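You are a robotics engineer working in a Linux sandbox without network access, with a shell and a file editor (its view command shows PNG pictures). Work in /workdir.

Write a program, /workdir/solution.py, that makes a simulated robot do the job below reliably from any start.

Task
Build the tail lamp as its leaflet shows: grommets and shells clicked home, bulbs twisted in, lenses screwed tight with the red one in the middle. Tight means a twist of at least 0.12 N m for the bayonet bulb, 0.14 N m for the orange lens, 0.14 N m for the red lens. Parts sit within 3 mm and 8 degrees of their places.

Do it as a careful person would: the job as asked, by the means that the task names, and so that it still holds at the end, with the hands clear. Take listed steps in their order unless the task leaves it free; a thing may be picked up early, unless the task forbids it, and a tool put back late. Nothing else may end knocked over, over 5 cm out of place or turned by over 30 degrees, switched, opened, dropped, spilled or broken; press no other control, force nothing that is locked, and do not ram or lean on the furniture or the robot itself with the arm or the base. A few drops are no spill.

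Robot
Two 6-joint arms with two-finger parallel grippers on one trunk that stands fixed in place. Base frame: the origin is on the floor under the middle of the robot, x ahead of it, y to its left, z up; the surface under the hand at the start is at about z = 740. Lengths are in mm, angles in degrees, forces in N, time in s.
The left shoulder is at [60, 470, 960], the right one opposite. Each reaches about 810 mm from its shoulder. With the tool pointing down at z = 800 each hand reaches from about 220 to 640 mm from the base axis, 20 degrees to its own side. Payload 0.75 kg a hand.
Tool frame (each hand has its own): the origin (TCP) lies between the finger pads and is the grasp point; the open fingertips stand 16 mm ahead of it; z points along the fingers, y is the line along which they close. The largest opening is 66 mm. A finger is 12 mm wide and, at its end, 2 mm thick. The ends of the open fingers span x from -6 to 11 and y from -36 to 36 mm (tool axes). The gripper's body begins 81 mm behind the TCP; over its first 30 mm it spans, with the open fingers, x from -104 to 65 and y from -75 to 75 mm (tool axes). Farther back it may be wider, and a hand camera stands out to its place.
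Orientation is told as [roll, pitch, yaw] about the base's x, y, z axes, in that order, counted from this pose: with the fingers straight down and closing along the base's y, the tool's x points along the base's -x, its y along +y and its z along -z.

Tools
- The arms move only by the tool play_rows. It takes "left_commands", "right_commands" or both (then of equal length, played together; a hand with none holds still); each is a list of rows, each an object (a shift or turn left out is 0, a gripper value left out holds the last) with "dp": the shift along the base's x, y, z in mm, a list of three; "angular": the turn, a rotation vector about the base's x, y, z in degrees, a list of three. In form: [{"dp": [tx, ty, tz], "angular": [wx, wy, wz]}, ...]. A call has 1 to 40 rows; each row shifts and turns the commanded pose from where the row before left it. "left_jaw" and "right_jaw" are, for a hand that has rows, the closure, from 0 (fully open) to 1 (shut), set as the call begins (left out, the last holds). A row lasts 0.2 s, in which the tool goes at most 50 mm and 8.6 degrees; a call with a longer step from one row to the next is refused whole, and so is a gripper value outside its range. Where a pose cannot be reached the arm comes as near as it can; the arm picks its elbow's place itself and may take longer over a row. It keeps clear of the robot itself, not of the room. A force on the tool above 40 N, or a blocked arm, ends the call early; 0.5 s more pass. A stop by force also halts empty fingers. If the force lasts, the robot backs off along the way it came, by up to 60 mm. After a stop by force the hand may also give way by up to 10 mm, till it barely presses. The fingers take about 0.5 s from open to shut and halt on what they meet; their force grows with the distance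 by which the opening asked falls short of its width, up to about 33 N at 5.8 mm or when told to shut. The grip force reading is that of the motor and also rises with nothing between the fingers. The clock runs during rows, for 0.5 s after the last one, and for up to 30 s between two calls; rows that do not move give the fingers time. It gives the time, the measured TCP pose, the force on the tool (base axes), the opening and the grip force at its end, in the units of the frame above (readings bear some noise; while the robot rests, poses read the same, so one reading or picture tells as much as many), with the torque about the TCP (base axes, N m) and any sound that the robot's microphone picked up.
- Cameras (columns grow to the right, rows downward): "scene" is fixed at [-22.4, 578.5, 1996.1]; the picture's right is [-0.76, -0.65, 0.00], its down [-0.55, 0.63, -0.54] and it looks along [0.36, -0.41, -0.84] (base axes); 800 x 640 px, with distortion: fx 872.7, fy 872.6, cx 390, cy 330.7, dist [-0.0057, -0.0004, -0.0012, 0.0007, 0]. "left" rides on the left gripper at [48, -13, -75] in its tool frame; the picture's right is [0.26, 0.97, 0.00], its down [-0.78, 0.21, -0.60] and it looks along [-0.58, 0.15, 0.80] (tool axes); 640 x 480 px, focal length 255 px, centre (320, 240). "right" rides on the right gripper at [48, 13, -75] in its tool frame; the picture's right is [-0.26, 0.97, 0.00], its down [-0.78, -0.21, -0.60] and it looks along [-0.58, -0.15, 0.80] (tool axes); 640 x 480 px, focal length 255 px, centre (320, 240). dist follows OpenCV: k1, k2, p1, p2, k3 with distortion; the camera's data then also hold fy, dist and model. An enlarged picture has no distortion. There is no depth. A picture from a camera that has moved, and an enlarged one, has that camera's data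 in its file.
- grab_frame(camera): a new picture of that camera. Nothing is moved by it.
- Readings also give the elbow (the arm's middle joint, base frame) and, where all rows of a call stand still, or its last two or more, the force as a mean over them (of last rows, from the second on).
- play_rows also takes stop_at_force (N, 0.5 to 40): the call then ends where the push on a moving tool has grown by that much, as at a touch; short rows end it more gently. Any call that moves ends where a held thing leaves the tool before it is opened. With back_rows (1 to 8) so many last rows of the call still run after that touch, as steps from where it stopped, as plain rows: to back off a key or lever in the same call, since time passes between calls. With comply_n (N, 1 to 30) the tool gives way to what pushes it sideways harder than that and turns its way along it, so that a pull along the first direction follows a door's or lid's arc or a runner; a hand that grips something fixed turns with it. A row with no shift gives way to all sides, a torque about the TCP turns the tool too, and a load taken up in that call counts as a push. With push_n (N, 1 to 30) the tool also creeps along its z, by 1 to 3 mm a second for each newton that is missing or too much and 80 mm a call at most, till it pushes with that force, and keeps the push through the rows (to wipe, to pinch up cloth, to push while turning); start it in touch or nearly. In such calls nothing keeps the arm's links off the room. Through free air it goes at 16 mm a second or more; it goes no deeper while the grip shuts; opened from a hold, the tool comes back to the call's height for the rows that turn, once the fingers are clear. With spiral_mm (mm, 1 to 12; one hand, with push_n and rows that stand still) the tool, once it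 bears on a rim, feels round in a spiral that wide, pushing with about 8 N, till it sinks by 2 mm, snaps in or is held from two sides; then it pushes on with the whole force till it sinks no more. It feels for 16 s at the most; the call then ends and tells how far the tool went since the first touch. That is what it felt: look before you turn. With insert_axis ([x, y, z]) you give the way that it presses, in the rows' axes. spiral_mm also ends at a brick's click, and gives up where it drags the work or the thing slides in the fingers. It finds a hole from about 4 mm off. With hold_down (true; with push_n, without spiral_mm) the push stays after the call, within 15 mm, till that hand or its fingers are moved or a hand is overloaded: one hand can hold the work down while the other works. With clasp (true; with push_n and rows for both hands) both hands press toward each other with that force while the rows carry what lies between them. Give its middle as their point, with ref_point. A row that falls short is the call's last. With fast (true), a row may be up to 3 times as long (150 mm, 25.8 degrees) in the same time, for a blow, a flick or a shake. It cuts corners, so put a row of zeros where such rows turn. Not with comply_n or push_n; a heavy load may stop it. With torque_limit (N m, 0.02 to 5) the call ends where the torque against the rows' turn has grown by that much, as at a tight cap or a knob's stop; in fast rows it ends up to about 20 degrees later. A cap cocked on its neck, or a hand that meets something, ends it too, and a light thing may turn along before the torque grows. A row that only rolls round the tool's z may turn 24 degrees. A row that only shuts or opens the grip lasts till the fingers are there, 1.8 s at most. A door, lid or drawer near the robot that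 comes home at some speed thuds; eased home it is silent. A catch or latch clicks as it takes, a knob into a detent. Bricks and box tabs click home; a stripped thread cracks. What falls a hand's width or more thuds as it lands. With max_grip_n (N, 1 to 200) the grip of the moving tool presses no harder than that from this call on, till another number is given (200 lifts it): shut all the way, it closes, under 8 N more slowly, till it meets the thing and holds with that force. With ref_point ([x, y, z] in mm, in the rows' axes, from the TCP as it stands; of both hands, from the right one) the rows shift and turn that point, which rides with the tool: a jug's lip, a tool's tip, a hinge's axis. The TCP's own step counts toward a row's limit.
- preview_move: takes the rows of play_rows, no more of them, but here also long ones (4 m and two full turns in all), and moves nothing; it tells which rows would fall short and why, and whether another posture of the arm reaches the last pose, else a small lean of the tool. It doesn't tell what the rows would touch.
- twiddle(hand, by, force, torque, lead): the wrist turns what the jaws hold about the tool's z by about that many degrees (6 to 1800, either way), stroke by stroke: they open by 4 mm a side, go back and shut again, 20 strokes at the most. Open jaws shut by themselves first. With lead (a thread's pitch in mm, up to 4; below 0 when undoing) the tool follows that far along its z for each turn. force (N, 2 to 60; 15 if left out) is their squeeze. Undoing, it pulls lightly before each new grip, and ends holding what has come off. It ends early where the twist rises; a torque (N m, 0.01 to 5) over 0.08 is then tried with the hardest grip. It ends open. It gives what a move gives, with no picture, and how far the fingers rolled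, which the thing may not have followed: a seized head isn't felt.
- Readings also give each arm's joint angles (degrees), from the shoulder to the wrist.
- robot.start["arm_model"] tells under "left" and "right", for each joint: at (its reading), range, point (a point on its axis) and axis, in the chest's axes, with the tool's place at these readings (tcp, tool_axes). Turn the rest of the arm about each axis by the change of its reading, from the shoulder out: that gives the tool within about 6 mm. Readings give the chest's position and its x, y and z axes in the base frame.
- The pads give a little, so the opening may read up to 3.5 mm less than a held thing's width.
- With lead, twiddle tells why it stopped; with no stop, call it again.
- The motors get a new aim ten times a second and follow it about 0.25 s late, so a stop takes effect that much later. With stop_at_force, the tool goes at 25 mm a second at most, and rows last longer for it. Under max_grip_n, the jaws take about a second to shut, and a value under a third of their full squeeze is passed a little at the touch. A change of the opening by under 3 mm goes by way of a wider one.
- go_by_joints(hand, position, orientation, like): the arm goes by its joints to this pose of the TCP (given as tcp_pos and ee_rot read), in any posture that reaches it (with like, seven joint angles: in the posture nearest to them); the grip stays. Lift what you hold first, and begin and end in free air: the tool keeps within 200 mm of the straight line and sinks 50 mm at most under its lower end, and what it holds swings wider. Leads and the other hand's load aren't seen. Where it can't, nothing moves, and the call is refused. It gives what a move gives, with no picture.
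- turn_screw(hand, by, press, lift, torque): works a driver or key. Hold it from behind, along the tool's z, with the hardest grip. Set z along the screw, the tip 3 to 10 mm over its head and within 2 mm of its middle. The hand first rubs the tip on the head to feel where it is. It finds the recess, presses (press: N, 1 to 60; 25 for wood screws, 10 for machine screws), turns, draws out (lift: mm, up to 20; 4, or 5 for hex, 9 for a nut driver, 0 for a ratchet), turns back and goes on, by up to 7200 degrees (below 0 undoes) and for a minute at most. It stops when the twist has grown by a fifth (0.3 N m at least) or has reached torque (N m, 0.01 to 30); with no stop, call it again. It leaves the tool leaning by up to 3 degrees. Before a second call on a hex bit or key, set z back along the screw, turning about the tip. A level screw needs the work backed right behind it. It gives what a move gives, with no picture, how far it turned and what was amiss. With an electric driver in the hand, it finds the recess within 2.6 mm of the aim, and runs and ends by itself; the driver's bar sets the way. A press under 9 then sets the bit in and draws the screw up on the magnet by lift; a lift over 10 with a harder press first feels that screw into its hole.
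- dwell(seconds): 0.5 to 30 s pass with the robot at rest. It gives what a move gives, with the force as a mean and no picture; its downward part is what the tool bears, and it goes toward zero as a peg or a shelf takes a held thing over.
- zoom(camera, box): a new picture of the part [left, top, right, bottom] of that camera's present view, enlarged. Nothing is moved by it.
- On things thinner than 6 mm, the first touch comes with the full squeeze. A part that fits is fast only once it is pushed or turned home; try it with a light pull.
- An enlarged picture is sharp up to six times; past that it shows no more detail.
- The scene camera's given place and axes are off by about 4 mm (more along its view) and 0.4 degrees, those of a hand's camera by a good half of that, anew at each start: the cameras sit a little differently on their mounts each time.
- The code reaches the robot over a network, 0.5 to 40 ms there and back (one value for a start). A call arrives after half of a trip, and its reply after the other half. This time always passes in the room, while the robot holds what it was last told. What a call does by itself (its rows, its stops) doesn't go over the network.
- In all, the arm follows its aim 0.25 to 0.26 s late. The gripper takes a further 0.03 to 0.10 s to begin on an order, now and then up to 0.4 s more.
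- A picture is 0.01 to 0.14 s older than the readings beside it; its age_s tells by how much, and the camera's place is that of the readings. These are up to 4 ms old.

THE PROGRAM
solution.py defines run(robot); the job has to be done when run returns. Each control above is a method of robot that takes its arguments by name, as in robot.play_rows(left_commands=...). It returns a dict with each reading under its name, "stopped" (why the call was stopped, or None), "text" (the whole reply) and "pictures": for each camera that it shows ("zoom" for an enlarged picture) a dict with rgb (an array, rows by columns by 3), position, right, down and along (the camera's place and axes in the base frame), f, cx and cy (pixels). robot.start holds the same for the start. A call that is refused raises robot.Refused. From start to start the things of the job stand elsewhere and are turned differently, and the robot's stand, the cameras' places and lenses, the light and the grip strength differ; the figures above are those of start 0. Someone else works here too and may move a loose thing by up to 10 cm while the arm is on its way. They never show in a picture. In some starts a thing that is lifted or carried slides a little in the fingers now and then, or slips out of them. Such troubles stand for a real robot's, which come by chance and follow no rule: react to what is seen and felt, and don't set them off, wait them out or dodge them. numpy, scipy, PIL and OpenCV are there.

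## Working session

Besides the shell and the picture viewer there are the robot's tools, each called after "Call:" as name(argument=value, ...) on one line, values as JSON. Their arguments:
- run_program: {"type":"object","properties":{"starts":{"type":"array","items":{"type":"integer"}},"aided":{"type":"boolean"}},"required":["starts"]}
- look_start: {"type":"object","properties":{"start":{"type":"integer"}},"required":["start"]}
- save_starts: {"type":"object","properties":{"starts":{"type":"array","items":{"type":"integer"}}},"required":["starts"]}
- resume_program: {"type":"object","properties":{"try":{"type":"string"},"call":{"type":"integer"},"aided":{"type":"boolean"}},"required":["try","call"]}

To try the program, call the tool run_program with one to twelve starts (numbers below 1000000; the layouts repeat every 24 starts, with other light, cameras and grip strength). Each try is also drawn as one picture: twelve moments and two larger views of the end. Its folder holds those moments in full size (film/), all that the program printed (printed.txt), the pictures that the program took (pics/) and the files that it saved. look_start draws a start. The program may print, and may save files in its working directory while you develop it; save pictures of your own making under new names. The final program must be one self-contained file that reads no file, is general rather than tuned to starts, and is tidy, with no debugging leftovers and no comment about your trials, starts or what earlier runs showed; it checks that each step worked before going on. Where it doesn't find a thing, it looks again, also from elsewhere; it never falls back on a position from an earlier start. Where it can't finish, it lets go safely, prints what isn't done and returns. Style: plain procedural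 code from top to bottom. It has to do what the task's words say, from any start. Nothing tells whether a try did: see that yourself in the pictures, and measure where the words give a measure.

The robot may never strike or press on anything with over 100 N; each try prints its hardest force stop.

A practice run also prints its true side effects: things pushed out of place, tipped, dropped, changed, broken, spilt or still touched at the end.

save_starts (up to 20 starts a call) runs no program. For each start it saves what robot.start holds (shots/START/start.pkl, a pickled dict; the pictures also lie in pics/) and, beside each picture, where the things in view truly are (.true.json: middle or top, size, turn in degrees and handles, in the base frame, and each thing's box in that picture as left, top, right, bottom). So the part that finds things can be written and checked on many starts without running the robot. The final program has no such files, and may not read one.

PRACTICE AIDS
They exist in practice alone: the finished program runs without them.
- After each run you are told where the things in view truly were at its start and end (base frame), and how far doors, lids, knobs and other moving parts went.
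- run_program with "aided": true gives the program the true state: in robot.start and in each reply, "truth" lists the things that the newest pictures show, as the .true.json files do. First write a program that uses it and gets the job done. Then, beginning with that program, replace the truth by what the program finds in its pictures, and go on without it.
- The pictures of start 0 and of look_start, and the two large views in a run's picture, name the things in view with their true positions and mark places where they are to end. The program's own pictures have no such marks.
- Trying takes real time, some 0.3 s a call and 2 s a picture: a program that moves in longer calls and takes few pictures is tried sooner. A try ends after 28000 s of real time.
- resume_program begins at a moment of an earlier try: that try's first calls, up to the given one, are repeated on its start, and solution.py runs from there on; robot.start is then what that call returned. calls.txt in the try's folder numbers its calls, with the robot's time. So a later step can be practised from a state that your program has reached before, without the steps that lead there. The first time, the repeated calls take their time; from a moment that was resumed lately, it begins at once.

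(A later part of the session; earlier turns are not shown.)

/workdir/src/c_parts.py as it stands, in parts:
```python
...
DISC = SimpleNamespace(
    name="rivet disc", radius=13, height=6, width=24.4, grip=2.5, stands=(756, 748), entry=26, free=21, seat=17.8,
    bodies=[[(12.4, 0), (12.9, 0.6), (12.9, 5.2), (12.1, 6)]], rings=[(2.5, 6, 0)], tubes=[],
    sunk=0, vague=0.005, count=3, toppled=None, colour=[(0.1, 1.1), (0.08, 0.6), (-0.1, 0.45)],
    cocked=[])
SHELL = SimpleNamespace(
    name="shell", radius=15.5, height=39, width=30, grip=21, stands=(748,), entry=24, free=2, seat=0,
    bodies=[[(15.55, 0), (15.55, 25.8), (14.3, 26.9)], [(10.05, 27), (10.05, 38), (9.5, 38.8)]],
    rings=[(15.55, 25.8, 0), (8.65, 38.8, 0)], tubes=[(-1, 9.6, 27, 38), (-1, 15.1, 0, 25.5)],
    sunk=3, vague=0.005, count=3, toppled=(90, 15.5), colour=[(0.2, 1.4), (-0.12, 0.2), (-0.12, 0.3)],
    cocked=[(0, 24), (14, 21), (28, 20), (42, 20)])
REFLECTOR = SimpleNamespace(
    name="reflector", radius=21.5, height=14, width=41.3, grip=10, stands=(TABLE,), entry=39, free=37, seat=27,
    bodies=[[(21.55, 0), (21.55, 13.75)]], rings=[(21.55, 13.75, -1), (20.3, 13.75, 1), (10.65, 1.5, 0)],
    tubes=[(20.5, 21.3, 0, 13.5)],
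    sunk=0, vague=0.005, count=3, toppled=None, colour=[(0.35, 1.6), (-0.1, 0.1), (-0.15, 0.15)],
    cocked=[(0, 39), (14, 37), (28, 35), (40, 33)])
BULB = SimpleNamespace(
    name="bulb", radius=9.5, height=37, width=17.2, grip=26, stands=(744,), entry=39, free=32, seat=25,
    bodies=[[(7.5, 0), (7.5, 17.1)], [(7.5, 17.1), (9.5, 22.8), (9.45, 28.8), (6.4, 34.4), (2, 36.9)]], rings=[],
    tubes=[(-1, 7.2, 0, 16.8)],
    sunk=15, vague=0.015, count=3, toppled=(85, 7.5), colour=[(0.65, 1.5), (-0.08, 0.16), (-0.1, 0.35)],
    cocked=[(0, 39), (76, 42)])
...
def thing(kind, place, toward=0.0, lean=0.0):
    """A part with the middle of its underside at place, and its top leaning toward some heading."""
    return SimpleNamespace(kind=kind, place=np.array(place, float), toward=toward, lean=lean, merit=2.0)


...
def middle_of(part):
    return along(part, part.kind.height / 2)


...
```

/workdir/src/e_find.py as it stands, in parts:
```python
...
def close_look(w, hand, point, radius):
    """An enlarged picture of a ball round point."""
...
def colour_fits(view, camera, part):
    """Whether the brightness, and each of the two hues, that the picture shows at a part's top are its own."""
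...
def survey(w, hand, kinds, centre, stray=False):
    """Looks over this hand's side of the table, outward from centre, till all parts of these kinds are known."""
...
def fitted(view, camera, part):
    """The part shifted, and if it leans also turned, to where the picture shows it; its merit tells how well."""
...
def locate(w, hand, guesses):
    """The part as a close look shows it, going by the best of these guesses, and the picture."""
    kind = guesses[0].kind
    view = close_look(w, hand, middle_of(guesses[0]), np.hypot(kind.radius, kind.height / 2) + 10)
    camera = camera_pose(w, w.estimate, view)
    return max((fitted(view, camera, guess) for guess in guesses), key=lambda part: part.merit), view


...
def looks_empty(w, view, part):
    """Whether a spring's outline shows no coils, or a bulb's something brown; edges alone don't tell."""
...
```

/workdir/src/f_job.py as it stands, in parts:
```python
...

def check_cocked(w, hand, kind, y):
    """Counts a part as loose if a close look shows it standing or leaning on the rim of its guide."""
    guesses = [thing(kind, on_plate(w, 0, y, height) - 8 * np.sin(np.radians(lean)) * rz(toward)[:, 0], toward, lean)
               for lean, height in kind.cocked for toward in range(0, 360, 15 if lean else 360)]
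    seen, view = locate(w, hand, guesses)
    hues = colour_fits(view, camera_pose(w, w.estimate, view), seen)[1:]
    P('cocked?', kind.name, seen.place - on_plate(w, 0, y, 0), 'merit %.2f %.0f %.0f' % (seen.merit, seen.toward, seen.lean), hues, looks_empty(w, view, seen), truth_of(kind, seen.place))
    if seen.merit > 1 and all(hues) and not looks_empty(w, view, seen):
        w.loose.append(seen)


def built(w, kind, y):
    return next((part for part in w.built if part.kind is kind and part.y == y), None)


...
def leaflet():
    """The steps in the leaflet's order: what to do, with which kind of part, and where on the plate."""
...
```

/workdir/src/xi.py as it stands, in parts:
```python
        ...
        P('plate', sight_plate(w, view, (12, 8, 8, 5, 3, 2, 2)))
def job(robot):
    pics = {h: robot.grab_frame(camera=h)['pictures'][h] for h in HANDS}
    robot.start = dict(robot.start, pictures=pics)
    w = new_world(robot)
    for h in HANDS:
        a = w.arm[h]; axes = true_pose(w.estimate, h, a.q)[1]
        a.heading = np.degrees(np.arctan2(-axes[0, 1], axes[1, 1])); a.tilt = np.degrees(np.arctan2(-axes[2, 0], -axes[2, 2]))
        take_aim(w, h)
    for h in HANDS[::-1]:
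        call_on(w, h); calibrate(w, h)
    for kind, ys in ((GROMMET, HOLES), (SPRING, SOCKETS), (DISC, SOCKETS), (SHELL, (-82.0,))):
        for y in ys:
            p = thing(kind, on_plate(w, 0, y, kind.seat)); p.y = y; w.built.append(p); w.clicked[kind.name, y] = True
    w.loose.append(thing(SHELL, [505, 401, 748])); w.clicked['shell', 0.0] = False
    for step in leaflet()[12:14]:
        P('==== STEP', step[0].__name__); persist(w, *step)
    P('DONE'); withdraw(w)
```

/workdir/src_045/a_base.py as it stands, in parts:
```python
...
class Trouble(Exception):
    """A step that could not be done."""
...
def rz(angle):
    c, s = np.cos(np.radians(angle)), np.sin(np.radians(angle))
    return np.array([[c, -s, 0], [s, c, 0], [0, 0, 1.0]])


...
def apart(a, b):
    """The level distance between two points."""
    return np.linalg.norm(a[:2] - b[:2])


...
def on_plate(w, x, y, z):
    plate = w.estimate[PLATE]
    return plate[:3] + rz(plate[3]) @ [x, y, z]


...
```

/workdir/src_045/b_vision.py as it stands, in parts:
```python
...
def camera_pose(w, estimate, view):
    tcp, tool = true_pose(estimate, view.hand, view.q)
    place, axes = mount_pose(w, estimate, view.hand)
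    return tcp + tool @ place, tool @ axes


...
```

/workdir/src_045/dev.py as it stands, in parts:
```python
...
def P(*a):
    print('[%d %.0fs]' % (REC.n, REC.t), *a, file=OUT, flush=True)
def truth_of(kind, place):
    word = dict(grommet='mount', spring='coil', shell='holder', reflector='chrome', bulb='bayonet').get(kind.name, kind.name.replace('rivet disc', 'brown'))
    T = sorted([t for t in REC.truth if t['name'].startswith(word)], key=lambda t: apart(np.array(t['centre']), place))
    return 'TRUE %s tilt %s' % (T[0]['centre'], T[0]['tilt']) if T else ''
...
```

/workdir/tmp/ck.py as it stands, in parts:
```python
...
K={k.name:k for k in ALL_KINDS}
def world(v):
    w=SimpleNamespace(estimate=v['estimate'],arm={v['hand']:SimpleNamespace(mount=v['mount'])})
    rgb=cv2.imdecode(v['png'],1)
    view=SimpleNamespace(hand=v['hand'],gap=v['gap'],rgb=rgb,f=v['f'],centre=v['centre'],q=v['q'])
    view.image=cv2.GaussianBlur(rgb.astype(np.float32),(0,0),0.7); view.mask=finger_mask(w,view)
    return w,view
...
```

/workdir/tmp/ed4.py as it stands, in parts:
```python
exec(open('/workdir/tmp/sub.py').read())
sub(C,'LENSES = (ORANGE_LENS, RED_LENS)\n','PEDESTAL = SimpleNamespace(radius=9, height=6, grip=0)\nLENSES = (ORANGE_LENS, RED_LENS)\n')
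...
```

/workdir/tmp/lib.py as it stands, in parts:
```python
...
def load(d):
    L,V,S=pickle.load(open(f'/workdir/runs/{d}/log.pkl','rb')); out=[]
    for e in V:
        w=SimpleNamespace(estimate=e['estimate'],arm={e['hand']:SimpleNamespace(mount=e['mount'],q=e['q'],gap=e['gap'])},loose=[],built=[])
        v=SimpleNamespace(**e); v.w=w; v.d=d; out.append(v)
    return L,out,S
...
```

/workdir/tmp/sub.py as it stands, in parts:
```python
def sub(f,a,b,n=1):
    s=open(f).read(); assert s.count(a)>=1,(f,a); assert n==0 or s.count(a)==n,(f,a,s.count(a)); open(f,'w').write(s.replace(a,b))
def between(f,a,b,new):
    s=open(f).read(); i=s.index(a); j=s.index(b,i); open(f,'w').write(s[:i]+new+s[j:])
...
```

View /workdir/tmp/m48.png

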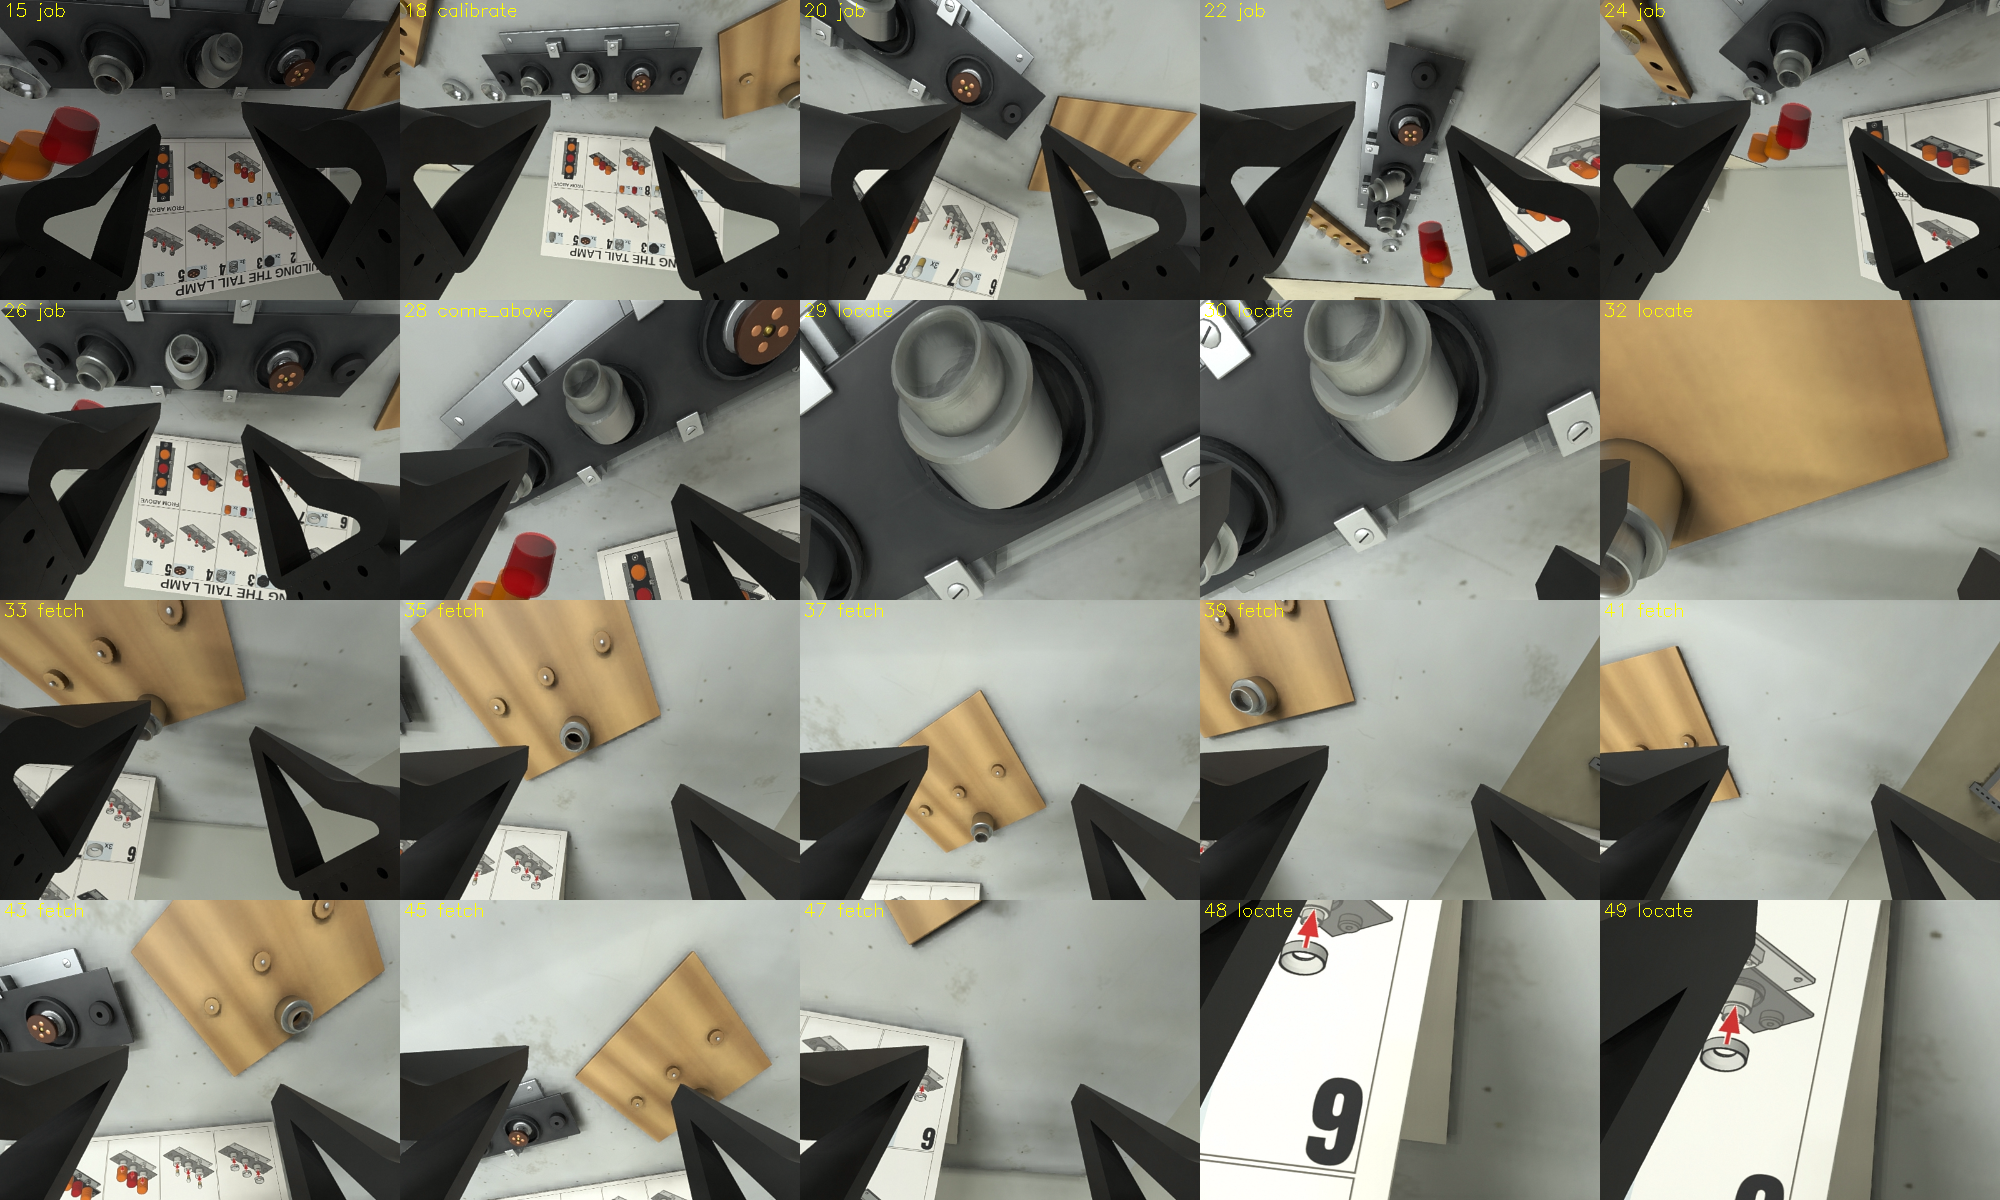

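```bash
cd /workdir && python3 - <<'EOF'
exec(open('/workdir/tmp/sub.py').read())
sub(C,"cocked=[(0, 24), (14, 21), (28, 20), (42, 20)])","cocked=[(0, 24), (18, 21), (36, 19), (53, 17)])")
sub(E,'''    kind = guesses[0].kind
    view = close_look(w, hand, middle_of(guesses[0]), np.hypot(kind.radius, kind.height / 2) + 10)
''','''    kind, middle = guesses[0].kind, middle_of(guesses[0])
    margin = 10 + max(apart(middle_of(guess), middle) for guess in guesses)
    view = close_look(w, hand, middle, np.hypot(kind.radius, kind.height / 2) + margin)
''')
between(F,'def check_cocked(','def built(','''def check_cocked(w, hand, kind, y):
    """Counts a part as loose if a close look shows it caught on its guide, which must else be seen to be clear."""
    guesses = [thing(kind, on_plate(w, 0, y, height) - 8 * np.sin(np.radians(lean)) * rz(toward)[:, 0], toward, lean)
               for lean, height in kind.cocked for toward in range(0, 360, 15 if lean else 360)]
    seen, view = locate(w, hand, guesses)
    camera, below = camera_pose(w, w.estimate, view), [part for part in w.built if part.y == y]
    P('cocked?', kind.name, seen.place - on_plate(w, 0, y, 0), 'merit %.2f %.0f %.0f' % (seen.merit, seen.toward, seen.lean), colour_fits(view, camera, seen), looks_empty(w, view, seen), below and fitted(view, camera, below[-1]).merit, truth_of(kind, seen.place))
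    if seen.merit > 1 and all(colour_fits(view, camera, seen)[1:]) and not looks_empty(w, view, seen):
        w.loose.append(seen)
    elif below and fitted(view, camera, below[-1]).merit < 0.8:
        raise Trouble("something lies on the %s" % below[-1].kind.name)


''')
sub('/workdir/src/xi.py',"[505, 401, 748]","[534, 348, 748]")
sub('/workdir/src/xi.py',"def job(robot):","def survey(*a, **k):\n    raise RuntimeError('survey')\ndef job(robot):")
sub('/workdir/src/xi.py',"leaflet()[12:14]","leaflet()[12:16]")
EOF
./build.sh src/f_job.py src/xi.py src/dev.py && cat > tmp/ck3.py <<'EOF'
exec(open('/workdir/tmp/ck.py').read().split("HOOK=")[0])
BELOW={'shell':DISC,'reflector':SHELL,'bulb':REFLECTOR,'orange lens':BULB}
def test(name,v,kind,y,full):
    w,view=world(v); cam=camera_pose(w,w.estimate,view); axis=on_plate(w,0,y,0); b=BELOW[kind.name]
    out='below %.2f'%fitted(view,cam,thing(b,on_plate(w,0,y,b.seat))).merit
    if full:
        G=[thing(kind, on_plate(w, 0, y, height) - 8 * np.sin(np.radians(lean)) * rz(toward)[:, 0], toward, lean) for lean, height in kind.cocked for toward in range(0, 360, 15 if lean else 360)]
        p=max((fitted(view,cam,g) for g in G),key=lambda p:p.merit); hues=colour_fits(view,cam,p)[1:]
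        out+=' | %s %.2f mid %s tw %.0f lean %.0f hue %s'%('YES' if p.merit>1 and all(hues) else 'no',p.merit,middle_of(p)-axis,p.toward,p.lean,all(hues))
    print(name,kind.name,out,flush=True)
LOG,V,_=pickle.load(open('runs/048_start82/log.pkl','rb'))
for v in V:
    if v['n'] in (28,29,30): test('82/%d'%v['n'],v,SHELL,0.0,True)
for d in sorted(glob.glob('runs/046_start*')):
    for v in pickle.load(open(d+'/log.pkl','rb'))[1]:
        if v['tag'] and v['tag'][0]=='cocked': test(d[-3:],v,K[v['tag'][1]],v['tag'][2],v['tag'][1]=='shell')
EOF
python3 tmp/ck3.py 2>&1 | sed 's/array//g; s/  */ /g'
```

```text
82/28 shell below 0.68 | YES 1.57 mid [-14.5 1.4 29.4] tw 174 lean 53 hue True
82/29 shell below 0.48 | YES 1.65 mid [-14.8 1.6 29.4] tw 174 lean 53 hue True
82/30 shell below 0.50 | YES 1.53 mid [-14.8 1.6 29.4] tw 174 lean 53 hue True
100 shell below 1.71 | no 0.99 mid [-10.3 -5.6 41.5] tw 149 lean 18 hue False
100 reflector below 1.77
100 bulb below 1.41
101 shell below 1.60 | no 0.92 mid [-8.3 -5.2 40.8] tw 195 lean 15 hue False
101 reflector below 1.75
101 bulb below 1.32
101 orange lens below 1.04
102 shell below 1.81 | no 1.04 mid [-9.2 -5.7 40.4] tw 208 lean 17 hue False
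102 reflector below 1.76
102 bulb below 1.35
103 shell below 1.76 | no 1.06 mid [-9.5 -4.8 41.1] tw 194 lean 15 hue False
103 reflector below 1.77
103 bulb below 1.40
104 reflector below 0.85
104 bulb below 1.35
104 bulb below 1.48
105 shell below 1.75 | no 1.05 mid [-7.8 -6.8 41.4] tw 181 lean 15 hue False
105 reflector below 0.94
105 bulb below 1.17
105 bulb below 1.43
106 shell below 1.72 | no 1.05 mid [-7.6 -4.5 40.6] tw 197 lean 16 hue False
106 reflector below 1.77
106 bulb below 1.30
107 shell below 1.73 | no 1.09 mid [-8.1 -5.4 41. ] tw 198 lean 15 hue False
107 reflector below 1.05
107 bulb below 1.41
107 bulb below 1.51
```

Call:
resume_program(try="045_start82", call=349, aided=true)

```text
start 82: the program ran to its end; ended at 598 s after 102 calls; force stops 0; side effects: none; picture: runs/049_start82/film.png
truly, at the start (base frame, mm): coil spring middle [404.0, 345.0, 755.0], turned -61.0 degrees; brown rivet disc middle [455.0, 373.0, 759.0], turned -61.0 degrees; chrome reflector middle [533.0, -167.0, 747.0], turned -89.0 degrees; coil spring middle [433.0, 292.0, 755.0], turned 9.0 degrees; brown rivet disc middle [484.0, 320.0, 759.0], turned -36.0 degrees; chrome reflector middle [532.0, -248.0, 747.0], turned -75.0 degrees; coil spring middle [462.0, 240.0, 755.0], turned 79.0 degrees; brown rivet disc middle [513.0, 268.0, 759.0], turned -11.0 degrees; chrome reflector middle [469.0, -346.0, 747.0], turned -78.0 degrees; holder shell middle [505.0, 401.0, 767.0], turned -61.0 degrees; bayonet bulb middle [350.0, -128.0, 762.0], turned -55.0 degrees; orange lens middle [654.0, -237.0, 774.0], turned -85.0 degrees; holder shell middle [534.0, 348.0, 767.0], turned -61.0 degrees; bayonet bulb middle [376.0, -165.0, 762.0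], turned -55.0 degrees; red lens middle [608.0, -154.0, 774.0], turned -85.0 degrees; holder shell middle [564.0, 296.0, 767.0], turned -61.0 degrees
truly, at the end (base frame, mm): brown rivet disc middle [495.0, -58.0, 787.0], turned -143.0 degrees; chrome reflector middle [533.0, -167.0, 747.0], turned -89.0 degrees; brown rivet disc middle [495.0, 107.0, 787.0], turned -79.0 degrees; chrome reflector middle [532.0, -248.0, 747.0], turned -75.0 degrees; brown rivet disc middle [495.0, 25.0, 787.0], turned -42.0 degrees; chrome reflector middle [469.0, -346.0, 747.0], turned -78.0 degrees; holder shell middle [495.0, 25.0, 786.0], turned -132.0 degrees; bayonet bulb middle [351.0, -128.0, 762.0], turned -55.0 degrees; orange lens middle [654.0, -237.0, 774.0], turned -85.0 degrees; holder shell middle [495.0, 107.0, 786.0], turned -86.0 degrees; bayonet bulb middle [376.0, -165.0, 762.0], turned -55.0 degrees; red lens middle [608.0, -154.0, 774.0], turned -85.0 degrees; holder shell middle [495.0, -57.0, 786.0], turned -53.0 degrees; bayonet bulb middle [402.0, -202.0, 762.0], turned -55.0 degrees; orange lens middle [664.0, -315.0, 774.0], turned -98.0 degrees; mounting grommet middle [495.0, 161.0, 768.0], turned 20.0 degrees
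```

```bash
cd /workdir && grep -v "sink\|push\|carried" runs/049_start82/notes.txt | sed -n 9,30p | cut -c1-200; sed -i '/^NATURAL/d' src/xg.py; ./build.sh src/f_job.py src/xg.py src/dev.py
```

```text
[26 506s] ==== STEP put_in
[28 509s] over left 10 plate 0.90
[29 509s] seated? shell [-3.9  0.9  0.1] merit 0.72 False TRUE [480.0, 27.0, 795.0] tilt 53
[30 509s] cocked? shell [ 0.6  0.  17.6] merit 1.59 174 53 [np.True_, np.True_, np.True_] False 0.566282003560652 TRUE [480.0, 27.0, 795.0] tilt 53
[32 518s] locate shell left tilt 69.88936901793839 69.88936901793839 [494.1  28.3 783.1] [-0.6  0.8 -0.4] merit 1.76 174 53 TRUE [480.0, 27.0, 795.0] tilt 53
[38 524s] at part 783.112869459031 [-0.   0.6 -0.7] 1.1
[39 526s] shut 30.5 [-0.5  0.7 -1.1] 0.2
[42 533s] plate 0.99 tilt 17.287094205669256 q [45.8 51.2 51.6 -1.1 60.4  1.7]
[43 533s] held shell near [ 1.3 -0.1 -0.3  1.   4. ] -0.002 1.57 far [ 1.4 -0.1 -0.3  1.2  4. ] -0.002 1.59
[50 539s] held shell near [ 0.2  0.1 -0.1 -1.  -0.3] -0.002 1.52 far [ 0.2  0.1 -0.2 -0.9 -0.3] -0.001 1.52
[67 554s] HEARD snap
[70 558s] seated? shell [-0.1  0.1  1.1] merit 1.70 False TRUE [495.0, 25.0, 786.0] tilt 0
[70 558s] ==== STEP click_home
[70 558s] ==== STEP put_in
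[72 562s] locate shell left tilt 2 2 [533.6 352.1 749.8] [-0.4  4.1  1.8] merit 1.74 0 0 TRUE [534.0, 349.0, 767.0] tilt 0
[78 568s] at part 748 [-0.5 -0.7 -0.9] 1.0
[79 570s] shut 29.4 [ 1.  -1.  -0.9] 0.4
[82 576s] plate 0.98 tilt 2.0 q [40.2 51.2 50.  -1.  77.   1.7]
[83 576s] held shell near [ 0.6  0.1  0.1  0.6 -0.3] 0.000 1.54 far [ 0.6  0.1  0.1  0.6 -0.3] -0.000 1.54
[87 580s] held shell near [ 0.  0.  0. -0. -0.] 0.000 1.57 far [ 0. -0.  0. -0. -0.] -0.000 1.57
[98 590s] HEARD snap
[101 594s] seated? shell [0.  0.1 1.3] merit 1.80 False TRUE [495.0, 107.0, 786.0] tilt 0
```

Call:
run_program(starts=[108,109,110,111,112,113], aided=true)

```text
start 108: the program ran to its end; ended at 692 s after 532 calls; force stops 0; side effects: none; picture: runs/050_start108/film.png
truly, at the start (base frame, mm): coil spring middle [342.0, 311.0, 755.0], turned -79.0 degrees; brown rivet disc middle [399.0, 322.0, 759.0], turned -79.0 degrees; chrome reflector middle [578.0, -144.0, 747.0], turned -90.0 degrees; coil spring middle [354.0, 252.0, 755.0], turned -9.0 degrees; brown rivet disc middle [411.0, 263.0, 759.0], turned -54.0 degrees; chrome reflector middle [537.0, -286.0, 747.0], turned -96.0 degrees; coil spring middle [366.0, 193.0, 755.0], turned 61.0 degrees; brown rivet disc middle [422.0, 204.0, 759.0], turned -29.0 degrees; chrome reflector middle [477.0, -375.0, 747.0], turned -51.0 degrees; holder shell middle [456.0, 334.0, 767.0], turned -79.0 degrees; bayonet bulb middle [389.0, -91.0, 762.0], turned -63.0 degrees; orange lens middle [713.0, -211.0, 774.0], turned -103.0 degrees; holder shell middle [467.0, 275.0, 767.0], turned -79.0 degrees; bayonet bulb middle [409.0, -131.0, 762.0], turned -63.0 degrees; red lens middle [610.0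, -219.0, 774.0], turned -85.0 degrees; holder shell middle [479.0, 216.0, 767.0], turned -79.0 degrees
truly, at the end (base frame, mm): brown rivet disc middle [495.0, 107.0, 787.0], turned -92.0 degrees; chrome reflector middle [578.0, -144.0, 747.0], turned -90.0 degrees; chrome reflector middle [625.0, 59.0, 747.0], turned 34.0 degrees; coil spring middle [495.0, -57.0, 777.0], turned -13.0 degrees; brown rivet disc middle [508.0, -52.0, 779.0], turned -101.0 degrees; chrome reflector middle [477.0, -375.0, 747.0], turned -51.0 degrees; holder shell middle [456.0, 333.0, 767.0], turned -79.0 degrees; bayonet bulb middle [389.0, -91.0, 762.0], turned -62.0 degrees; orange lens middle [713.0, -211.0, 774.0], turned -103.0 degrees; holder shell middle [495.0, 107.0, 786.0], turned -83.0 degrees; bayonet bulb middle [410.0, -131.0, 762.0], turned -61.0 degrees; red lens middle [610.0, -219.0, 774.0], turned -85.0 degrees; holder shell middle [490.0, 20.0, 795.0], turned -24.0 degrees; bayonet bulb middle [432.0, -170.0, 762.0], turned -61.0 degrees; orange lens middle [642.0, -377.0, 774.0], turned -78.0 degrees; mounting grommet middle [495.0, 161.0, 768.0], turned -76.0 degrees
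The tail lamp is built.

start 109: the program ran to its end; ended at 752 s after 539 calls; force stops 0; side effects: none; picture: runs/050_start109/film.png
truly, at the start (base frame, mm): coil spring middle [373.0, 340.0, 755.0], turned -56.0 degrees; brown rivet disc middle [421.0, 372.0, 759.0], turned -56.0 degrees; chrome reflector middle [468.0, -215.0, 747.0], turned -98.0 degrees; coil spring middle [406.0, 290.0, 755.0], turned 14.0 degrees; brown rivet disc middle [454.0, 323.0, 759.0], turned -31.0 degrees; chrome reflector middle [460.0, -284.0, 747.0], turned -92.0 degrees; coil spring middle [440.0, 240.0, 755.0], turned 84.0 degrees; brown rivet disc middle [488.0, 273.0, 759.0], turned -6.0 degrees; chrome reflector middle [536.0, -347.0, 747.0], turned -51.0 degrees; holder shell middle [469.0, 405.0, 767.0], turned -56.0 degrees; bayonet bulb middle [379.0, -84.0, 762.0], turned -127.0 degrees; orange lens middle [614.0, -250.0, 774.0], turned -111.0 degrees; holder shell middle [502.0, 355.0, 767.0], turned -56.0 degrees; bayonet bulb middle [352.0, -120.0, 762.0], turned -127.0 degrees; red lens middle [625.0, -110.0, 774.0], turned -89.0 degrees; holder shell middle [536.0, 305.0, 767.0], turned -56.0 degrees
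truly, at the end (base frame, mm): brown rivet disc middle [495.0, 107.0, 787.0], turned -117.0 degrees; chrome reflector middle [468.0, -215.0, 747.0], turned -98.0 degrees; brown rivet disc middle [495.0, -58.0, 787.0], turned -129.0 degrees; chrome reflector middle [414.0, -86.0, 757.0], turned 139.0 degrees; brown rivet disc middle [495.0, 25.0, 787.0], turned -56.0 degrees; chrome reflector middle [554.0, 149.0, 750.0], turned -61.0 degrees; holder shell middle [495.0, 107.0, 786.0], turned -87.0 degrees; bayonet bulb middle [380.0, -83.0, 762.0], turned -127.0 degrees; orange lens middle [614.0, -250.0, 774.0], turned -111.0 degrees; holder shell middle [631.0, -44.0, 756.0], turned 89.0 degrees; bayonet bulb middle [353.0, -119.0, 762.0], turned -127.0 degrees; red lens middle [625.0, -110.0, 774.0], turned -89.0 degrees; holder shell middle [495.0, -57.0, 786.0], turned -98.0 degrees; bayonet bulb middle [326.0, -155.0, 762.0], turned -127.0 degrees; orange lens middle [711.0, -310.0, 774.0], turned -90.0 degrees; mounting grommet middle [495.0, -111.0, 768.0], turned -134.0 degrees
The tail lamp is built.

start 110: the program ran to its end; ended at 883 s after 683 calls; force stops 0; side effects: none; picture: runs/050_start110/film.png
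truly, at the start (base frame, mm): coil spring middle [516.0, 344.0, 755.0], turned -75.0 degrees; brown rivet disc middle [572.0, 360.0, 759.0], turned -75.0 degrees; chrome reflector middle [533.0, -193.0, 747.0], turned -71.0 degrees; coil spring middle [532.0, 286.0, 755.0], turned -5.0 degrees; brown rivet disc middle [588.0, 302.0, 759.0], turned -50.0 degrees; chrome reflector middle [525.0, -277.0, 747.0], turned -118.0 degrees; coil spring middle [548.0, 229.0, 755.0], turned 65.0 degrees; brown rivet disc middle [604.0, 244.0, 759.0], turned -25.0 degrees; chrome reflector middle [626.0, -254.0, 747.0], turned -90.0 degrees; holder shell middle [628.0, 375.0, 767.0], turned -75.0 degrees; bayonet bulb middle [445.0, -169.0, 762.0], turned -111.0 degrees; orange lens middle [698.0, -246.0, 774.0], turned -106.0 degrees; holder shell middle [644.0, 317.0, 767.0], turned -75.0 degrees; bayonet bulb middle [429.0, -211.0, 762.0], turned -111.0 degrees; red lens middle [645.0, -94.0, 774.0], turned -120.0 degrees; holder shell middle [660.0, 259.0, 767.0], turned -75.0 degrees
truly, at the end (base frame, mm): brown rivet disc middle [479.0, 29.0, 778.0], turned -103.0 degrees; chrome reflector middle [533.0, -193.0, 747.0], turned -71.0 degrees; coil spring middle [495.0, 25.0, 777.0], turned -26.0 degrees; brown rivet disc middle [495.0, 107.0, 787.0], turned -73.0 degrees; chrome reflector middle [408.0, 160.0, 747.0], turned 21.0 degrees; coil spring middle [495.0, -55.0, 779.0], turned 85.0 degrees; brown rivet disc middle [501.0, -67.0, 778.0], turned -103.0 degrees; chrome reflector middle [626.0, -254.0, 747.0], turned -90.0 degrees; holder shell middle [316.0, 34.0, 759.0], turned -135.0 degrees; bayonet bulb middle [445.0, -169.0, 762.0], turned -110.0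 degrees; orange lens middle [698.0, -246.0, 774.0], turned -106.0 degrees; holder shell middle [495.0, 107.0, 786.0], turned -151.0 degrees; bayonet bulb middle [430.0, -212.0, 762.0], turned -110.0 degrees; red lens middle [645.0, -94.0, 774.0], turned -120.0 degrees; holder shell middle [657.0, 259.0, 767.0], turned -75.0 degrees; bayonet bulb middle [414.0, -254.0, 762.0], turned -110.0 degrees
The tail lamp is built.

start 111: the program ran to its end; ended at 630 s after 447 calls; force stops 0; side effects: none; picture: runs/050_start111/film.png
truly, at the start (base frame, mm): coil spring middle [337.0, 317.0, 755.0], turned -62.0 degrees; brown rivet disc middle [388.0, 344.0, 759.0], turned -62.0 degrees; chrome reflector middle [618.0, -121.0, 747.0], turned -115.0 degrees; coil spring middle [365.0, 264.0, 755.0], turned 8.0 degrees; brown rivet disc middle [416.0, 291.0, 759.0], turned -37.0 degrees; chrome reflector middle [527.0, -226.0, 747.0], turned -106.0 degrees; coil spring middle [393.0, 211.0, 755.0], turned 78.0 degrees; brown rivet disc middle [444.0, 238.0, 759.0], turned -12.0 degrees; chrome reflector middle [493.0, -310.0, 747.0], turned -63.0 degrees; holder shell middle [439.0, 371.0, 767.0], turned -62.0 degrees; bayonet bulb middle [287.0, -152.0, 762.0], turned -56.0 degrees; orange lens middle [636.0, -258.0, 774.0], turned -70.0 degrees; holder shell middle [467.0, 318.0, 767.0], turned -62.0 degrees; bayonet bulb middle [312.0, -190.0, 762.0], turned -56.0 degrees; red lens middle [715.0, -120.0, 774.0], turned -58.0 degrees; holder shell middle [495.0, 265.0, 767.0], turned -62.0 degrees
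truly, at the end (base frame, mm): brown rivet disc middle [495.0, 107.0, 787.0], turned -108.0 degrees; chrome reflector middle [509.0, 12.0, 795.0], turned -124.0 degrees; brown rivet disc middle [495.0, 25.0, 787.0], turned -118.0 degrees; chrome reflector middle [504.0, 63.0, 777.0], turned 149.0 degrees; brown rivet disc middle [495.0, -57.0, 787.0], turned -96.0 degrees; chrome reflector middle [629.0, -13.0, 747.0], turned -132.0 degrees; holder shell middle [495.0, -57.0, 786.0], turned -34.0 degrees; bayonet bulb middle [288.0, -153.0, 762.0], turned -56.0 degrees; orange lens middle [636.0, -258.0, 774.0], turned -70.0 degrees; holder shell middle [495.0, 107.0, 786.0], turned -83.0 degrees; bayonet bulb middle [313.0, -190.0, 762.0], turned -56.0 degrees; red lens middle [715.0, -120.0, 774.0], turned -58.0 degrees; holder shell middle [495.0, 25.0, 786.0], turned -88.0 degrees; bayonet bulb middle [338.0, -227.0, 762.0], turned -56.0 degrees; orange lens middle [648.0, -381.0, 774.0], turned -127.0 degrees; mounting grommet middle [495.0, 161.0, 768.0], turned 47.0 degrees
The tail lamp is built.

start 112: the program ran to its end; ended at 708 s after 524 calls; force stops 0; side effects: none; picture: runs/050_start112/film.png
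truly, at the start (base frame, mm): coil spring middle [488.0, 352.0, 755.0], turned -100.0 degrees; brown rivet disc middle [545.0, 342.0, 759.0], turned -100.0 degrees; chrome reflector middle [614.0, -66.0, 747.0], turned -112.0 degrees; coil spring middle [478.0, 293.0, 755.0], turned -30.0 degrees; brown rivet disc middle [535.0, 283.0, 759.0], turned -75.0 degrees; chrome reflector middle [513.0, -251.0, 747.0], turned -108.0 degrees; coil spring middle [467.0, 234.0, 755.0], turned 40.0 degrees; brown rivet disc middle [524.0, 224.0, 759.0], turned -50.0 degrees; chrome reflector middle [501.0, -399.0, 747.0], turned -97.0 degrees; holder shell middle [602.0, 332.0, 767.0], turned -100.0 degrees; bayonet bulb middle [411.0, -207.0, 762.0], turned -115.0 degrees; orange lens middle [629.0, -263.0, 774.0], turned -83.0 degrees; holder shell middle [592.0, 273.0, 767.0], turned -100.0 degrees; bayonet bulb middle [392.0, -247.0, 762.0], turned -115.0 degrees; red lens middle [621.0, -146.0, 774.0], turned -85.0 degrees; holder shell middle [582.0, 214.0, 767.0], turned -100.0 degrees
truly, at the end (base frame, mm): brown rivet disc middle [495.0, 107.0, 787.0], turned -125.0 degrees; chrome reflector middle [614.0, -66.0, 747.0], turned -112.0 degrees; coil spring middle [495.0, -57.0, 777.0], turned -20.0 degrees; chrome reflector middle [431.0, 124.0, 751.0], turned -87.0 degrees; brown rivet disc middle [500.0, -72.0, 778.0], turned 14.0 degrees; chrome reflector middle [501.0, -399.0, 747.0], turned -97.0 degrees; holder shell middle [495.0, 107.0, 786.0], turned -125.0 degrees; bayonet bulb middle [412.0, -206.0, 762.0], turned -114.0 degrees; orange lens middle [629.0, -263.0, 774.0], turned -83.0 degrees; holder shell middle [592.0, 273.0, 767.0], turned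 -100.0 degrees; bayonet bulb middle [393.0, -247.0, 762.0], turned -114.0 degrees; red lens middle [621.0, -146.0, 774.0], turned -85.0 degrees; holder shell middle [503.0, 28.0, 795.0], turned 170.0 degrees; bayonet bulb middle [374.0, -288.0, 762.0], turned -114.0 degrees; orange lens middle [636.0, -374.0, 774.0], turned -73.0 degrees; mounting grommet middle [495.0, -111.0, 768.0], turned -112.0 degrees
The tail lamp is built.

start 113: the program ran to its end; ended at 1041 s after 822 calls; force stops 0; side effects: none; picture: runs/050_start113/film.png
truly, at the start (base frame, mm): coil spring middle [346.0, 361.0, 755.0], turned -58.0 degrees; brown rivet disc middle [396.0, 391.0, 759.0], turned -58.0 degrees; chrome reflector middle [517.0, -191.0, 747.0], turned -88.0 degrees; coil spring middle [378.0, 310.0, 755.0], turned 12.0 degrees; brown rivet disc middle [427.0, 341.0, 759.0], turned -33.0 degrees; chrome reflector middle [565.0, -285.0, 747.0], turned -104.0 degrees; coil spring middle [410.0, 259.0, 755.0], turned 82.0 degrees; brown rivet disc middle [459.0, 290.0, 759.0], turned -8.0 degrees; chrome reflector middle [496.0, -268.0, 747.0], turned -71.0 degrees; holder shell middle [445.0, 422.0, 767.0], turned -58.0 degrees; bayonet bulb middle [422.0, -154.0, 762.0], turned -102.0 degrees; orange lens middle [705.0, -239.0, 774.0], turned -71.0 degrees; holder shell middle [477.0, 371.0, 767.0], turned -58.0 degrees; bayonet bulb middle [412.0, -198.0, 762.0], turned -102.0 degrees; red lens middle [630.0, -132.0, 774.0], turned -57.0 degrees; holder shell middle [508.0, 321.0, 767.0], turned -58.0 degrees
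truly, at the end (base frame, mm): chrome reflector middle [517.0, -191.0, 747.0], turned -88.0 degrees; brown rivet disc middle [495.0, 25.0, 787.0], turned -106.0 degrees; chrome reflector middle [495.0, 107.0, 800.0], turned -31.0 degrees; coil spring middle [494.0, -57.0, 777.0], turned 22.0 degrees; brown rivet disc middle [508.0, -44.0, 783.0], turned -45.0 degrees; chrome reflector middle [496.0, -268.0, 747.0], turned -71.0 degrees; holder shell middle [495.0, -57.0, 786.0], turned -33.0 degrees; bayonet bulb middle [423.0, -153.0, 762.0], turned -102.0 degrees; orange lens middle [705.0, -239.0, 774.0], turned -71.0 degrees; holder shell middle [495.0, 107.0, 786.0], turned -25.0 degrees; bayonet bulb middle [413.0, -197.0, 762.0], turned -102.0 degrees; red lens middle [630.0, -132.0, 774.0], turned -57.0 degrees; holder shell middle [494.0, 63.0, 781.0], turned 85.0 degrees; bayonet bulb middle [495.0, 107.0, 810.0], turned -70.0 degrees; orange lens middle [495.0, 107.0, 804.0], turned -21.0 degrees; mounting grommet middle [495.0, 161.0, 768.0], turned -74.0 degrees
The tail lamp is built.
```

```bash
cd /workdir; cp tmp/final_045.py solution.py; for s in 108 109 110 111 112 113; do echo == $s; grep -h "DROP\|cocked?\|TROUBLE\|GIVEN\|RECOV\|Trace\|STOPPED" runs/050_start$s/notes.txt | grep -v "on purpose\|gone:" | sed 's/np\.//g; s/True_/T/g; s/False_/F/g; s/\([0-9]\.[0-9][0-9]\)[0-9]*/\1/g; s/  */ /g' | cut -c1-165; done
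```

```text
== 108
[299 398s] DROP ('shell', -82.0) [-6.3 0.6 28. ] tilt 29.0 29.0
[308 413s] cocked? shell [ 3.3 0.4 15.3] merit 1.23 179 49 [T, T, T] False 0.38 TRUE [483.0, -57.0, 796.0] tilt 44
[405 510s] TROUBLE the shell does not go in
[421 533s] GIVEN UP shell
[436 562s] DROP ('shell', 0.0) [-3.3 -1.6 29.6] tilt 14.0 14.0
[440 568s] GIVEN UP shell
[519 674s] DROP ('reflector', 82.0) [ 2.4 -2.1 19.3] tilt 2.0 2.0
[527 681s] cocked? reflector [-4.6 -2.1 34.8] merit 0.83 103 30 [T, T, T] False 1.81 TRUE [625.0, 59.0, 747.0] tilt 0
[528 681s] GIVEN UP reflector
== 109
[325 432s] DROP ('shell', -82.0) [-5.9 1.4 34.7] tilt 29.0 29.0
[334 448s] cocked? shell [-2.3 0.6 16.4] merit 0.83 324 33 [T, T, T] False 0.52 TRUE [503.0, -63.0, 795.0] tilt 41
[334 448s] TROUBLE something lies on the rivet disc
[341 456s] cocked? shell [-2.5 1.2 15.6] merit 1.35 326 41 [T, T, T] False 0.55 TRUE [503.0, -63.0, 795.0] tilt 41
[402 551s] RECOVERED shell -82.0
[414 575s] DROP ('shell', 0.0) [ 3.8 -3.5 26.9] tilt 14.0 14.0
[422 582s] cocked? shell [-6.2 5.4 19.8] merit 0.95 150 16 [T, F, T] False 1.69 TRUE [495.0, -57.0, 786.0] tilt 0
[423 582s] GIVEN UP shell
[502 696s] DROP ('reflector', 82.0) [ 1.5 4. 18.8] tilt 2.0 2.0
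[510 703s] cocked? reflector [-1.4 -0.1 33.9] merit 0.86 135 42 [T, T, T] False 1.74 TRUE [554.0, 149.0, 750.0] tilt 170
[511 703s] GIVEN UP reflector
[526 733s] DROP ('reflector', -82.0) [-7.5 -6. 16.5] tilt 8.0 8.0
[534 741s] cocked? reflector [-0.1 -6.4 32.8] merit 0.75 148 38 [T, T, T] False 1.75 TRUE [414.0, -86.0, 757.0] tilt 31
[535 741s] GIVEN UP reflector
== 110
[328 429s] DROP ('shell', -82.0) [-0.5 5.1 31.9] tilt 29.0 29.0
[337 445s] cocked? shell [ 0.9 -2.7 15.3] merit 1.46 117 38 [T, T, T] False 0.59 TRUE [491.0, -49.0, 795.0] tilt 39
[419 535s] TROUBLE the shell does not go in
[433 557s] GIVEN UP shell
[454 596s] DROP ('shell', 0.0) [ 2.5 -3. 30.8] tilt 14.0 14.0
[462 604s] cocked? shell [ 1.1 -1.2 18. ] merit 1.00 315 53 [T, T, T] False 0.42 TRUE [507.0, 13.0, 794.0] tilt 58
[462 604s] TROUBLE something lies on the rivet disc
[469 611s] cocked? shell [ 1.2 -1. 18. ] merit 0.98 315 53 [T, T, T] False 0.44 TRUE [507.0, 13.0, 794.0] tilt 58
[469 611s] TROUBLE something lies on the rivet disc
[476 619s] cocked? shell [ 1.4 -1. 17.9] merit 1.06 315 54 [T, T, T] False 0.42 TRUE [507.0, 13.0, 794.0] tilt 58
[581 739s] TROUBLE the shell does not go in
[581 739s] GIVEN UP shell
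[670 865s] DROP ('reflector', 82.0) [-3. 5.7 15.3] tilt 2.0 2.0
[678 872s] cocked? reflector [-1.4 -0.2 33.4] merit 0.87 133 41 [T, F, T] False 1.78 TRUE [408.0, 160.0, 747.0] tilt 180
[679 872s] GIVEN UP reflector
== 111
[293 393s] DROP ('shell', -82.0) [ 1.4 2.3 29.2] tilt 29.0 29.0
[301 409s] RECOVERED shell -82.0
[321 441s] DROP ('shell', 0.0) [-2. -2.5 32. ] tilt 11.0 11.0
[328 448s] RECOVERED shell 0.0
[382 518s] DROP ('reflector', 82.0) [ 2.5 -7.3 16.9] tilt 41.0 41.0
[391 534s] cocked? reflector [-0.9 1.1 34.1] merit 0.89 134 42 [T, T, T] False 1.72 TRUE [504.0, 63.0, 777.0] tilt 168
[392 534s] GIVEN UP reflector
[407 565s] DROP ('reflector', 0.0) [ 2. -1.9 19.7] tilt 23.0 23.0
[416 580s] cocked? reflector [-4.5 10.2 31.5] merit 0.64 270 39 [T, T, T] False 1.67 TRUE [504.0, 63.0, 777.0] tilt 168
[417 580s] GIVEN UP reflector
[434 612s] DROP ('reflector', -82.0) [ 3.6 5.5 20.9] tilt 8.0 8.0
[442 619s] cocked? reflector [-7. 1.7 35.3] merit 0.72 272 30 [T, T, T] False 1.74 TRUE [509.0, 12.0, 795.0] tilt 76
[443 619s] GIVEN UP reflector
== 112
[308 410s] DROP ('shell', -82.0) [-2.8 2.7 34.6] tilt 29.0 29.0
[317 425s] cocked? shell [ 0.9 -2.8 17.4] merit 1.22 121 52 [T, T, T] False 0.56 TRUE [488.0, -47.0, 795.0] tilt 46
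[425 557s] TROUBLE the shell does not go in
[443 578s] GIVEN UP shell
[458 607s] DROP ('shell', 0.0) [ 4.1 4.4 30.4] tilt 13.0 11.0
[462 613s] GIVEN UP shell
[510 681s] DROP ('reflector', 82.0) [-5.6 2.1 20.2] tilt 41.0 41.0
[519 697s] cocked? reflector [-1.4 -0.9 32.5] merit 0.87 134 40 [T, F, T] False 1.75 TRUE [431.0, 124.0, 751.0] tilt 168
[520 697s] GIVEN UP reflector
== 113
[317 415s] DROP ('shell', -82.0) [-4.2 -3.8 29.6] tilt 32.0 32.0
[326 431s] cocked? shell [-0.8 -0.4 16.2] merit 1.25 198 39 [T, T, T] False 0.54 TRUE [484.0, -61.0, 796.0] tilt 45
[454 552s] TROUBLE the shell is not in its place
[461 557s] cocked? shell [-4.1 -0.1 19.2] merit 1.15 227 17 [T, T, T] False 1.01 TRUE [490.0, -62.0, 788.0] tilt 9
[575 681s] TROUBLE the shell does not go in
[596 714s] RECOVERED shell -82.0
[610 731s] TROUBLE the shell did not click
[627 751s] TROUBLE the shell did not click
[646 772s] TROUBLE the shell did not click
[666 794s] TROUBLE the shell did not click
[666 794s] GIVEN UP shell
[682 822s] DROP ('shell', 0.0) [-3.1 5.8 28.6] tilt 14.0 14.0
[686 827s] GIVEN UP shell
[737 896s] DROP ('reflector', 82.0) [ 1.6 -0.3 19.2] tilt 41.0 41.0
[745 912s] RECOVERED reflector 82.0
[756 937s] DROP ('bulb', 82.0) [ 1.7 -4. 17.4] tilt 41.0 41.0
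[765 952s] cocked? bulb [-0.1 -7.1 42.3] merit 1.26 85 72 [T, T, T] False 1.18 TRUE [423.0, -153.0, 762.0] tilt 0
[797 992s] RECOVERED bulb 82.0
[813 1021s] DROP ('orange lens', 82.0) [ 2.6 1.8 32. ] tilt 43.0 41.0
[821 1036s] RECOVERED orange lens 82.0
```

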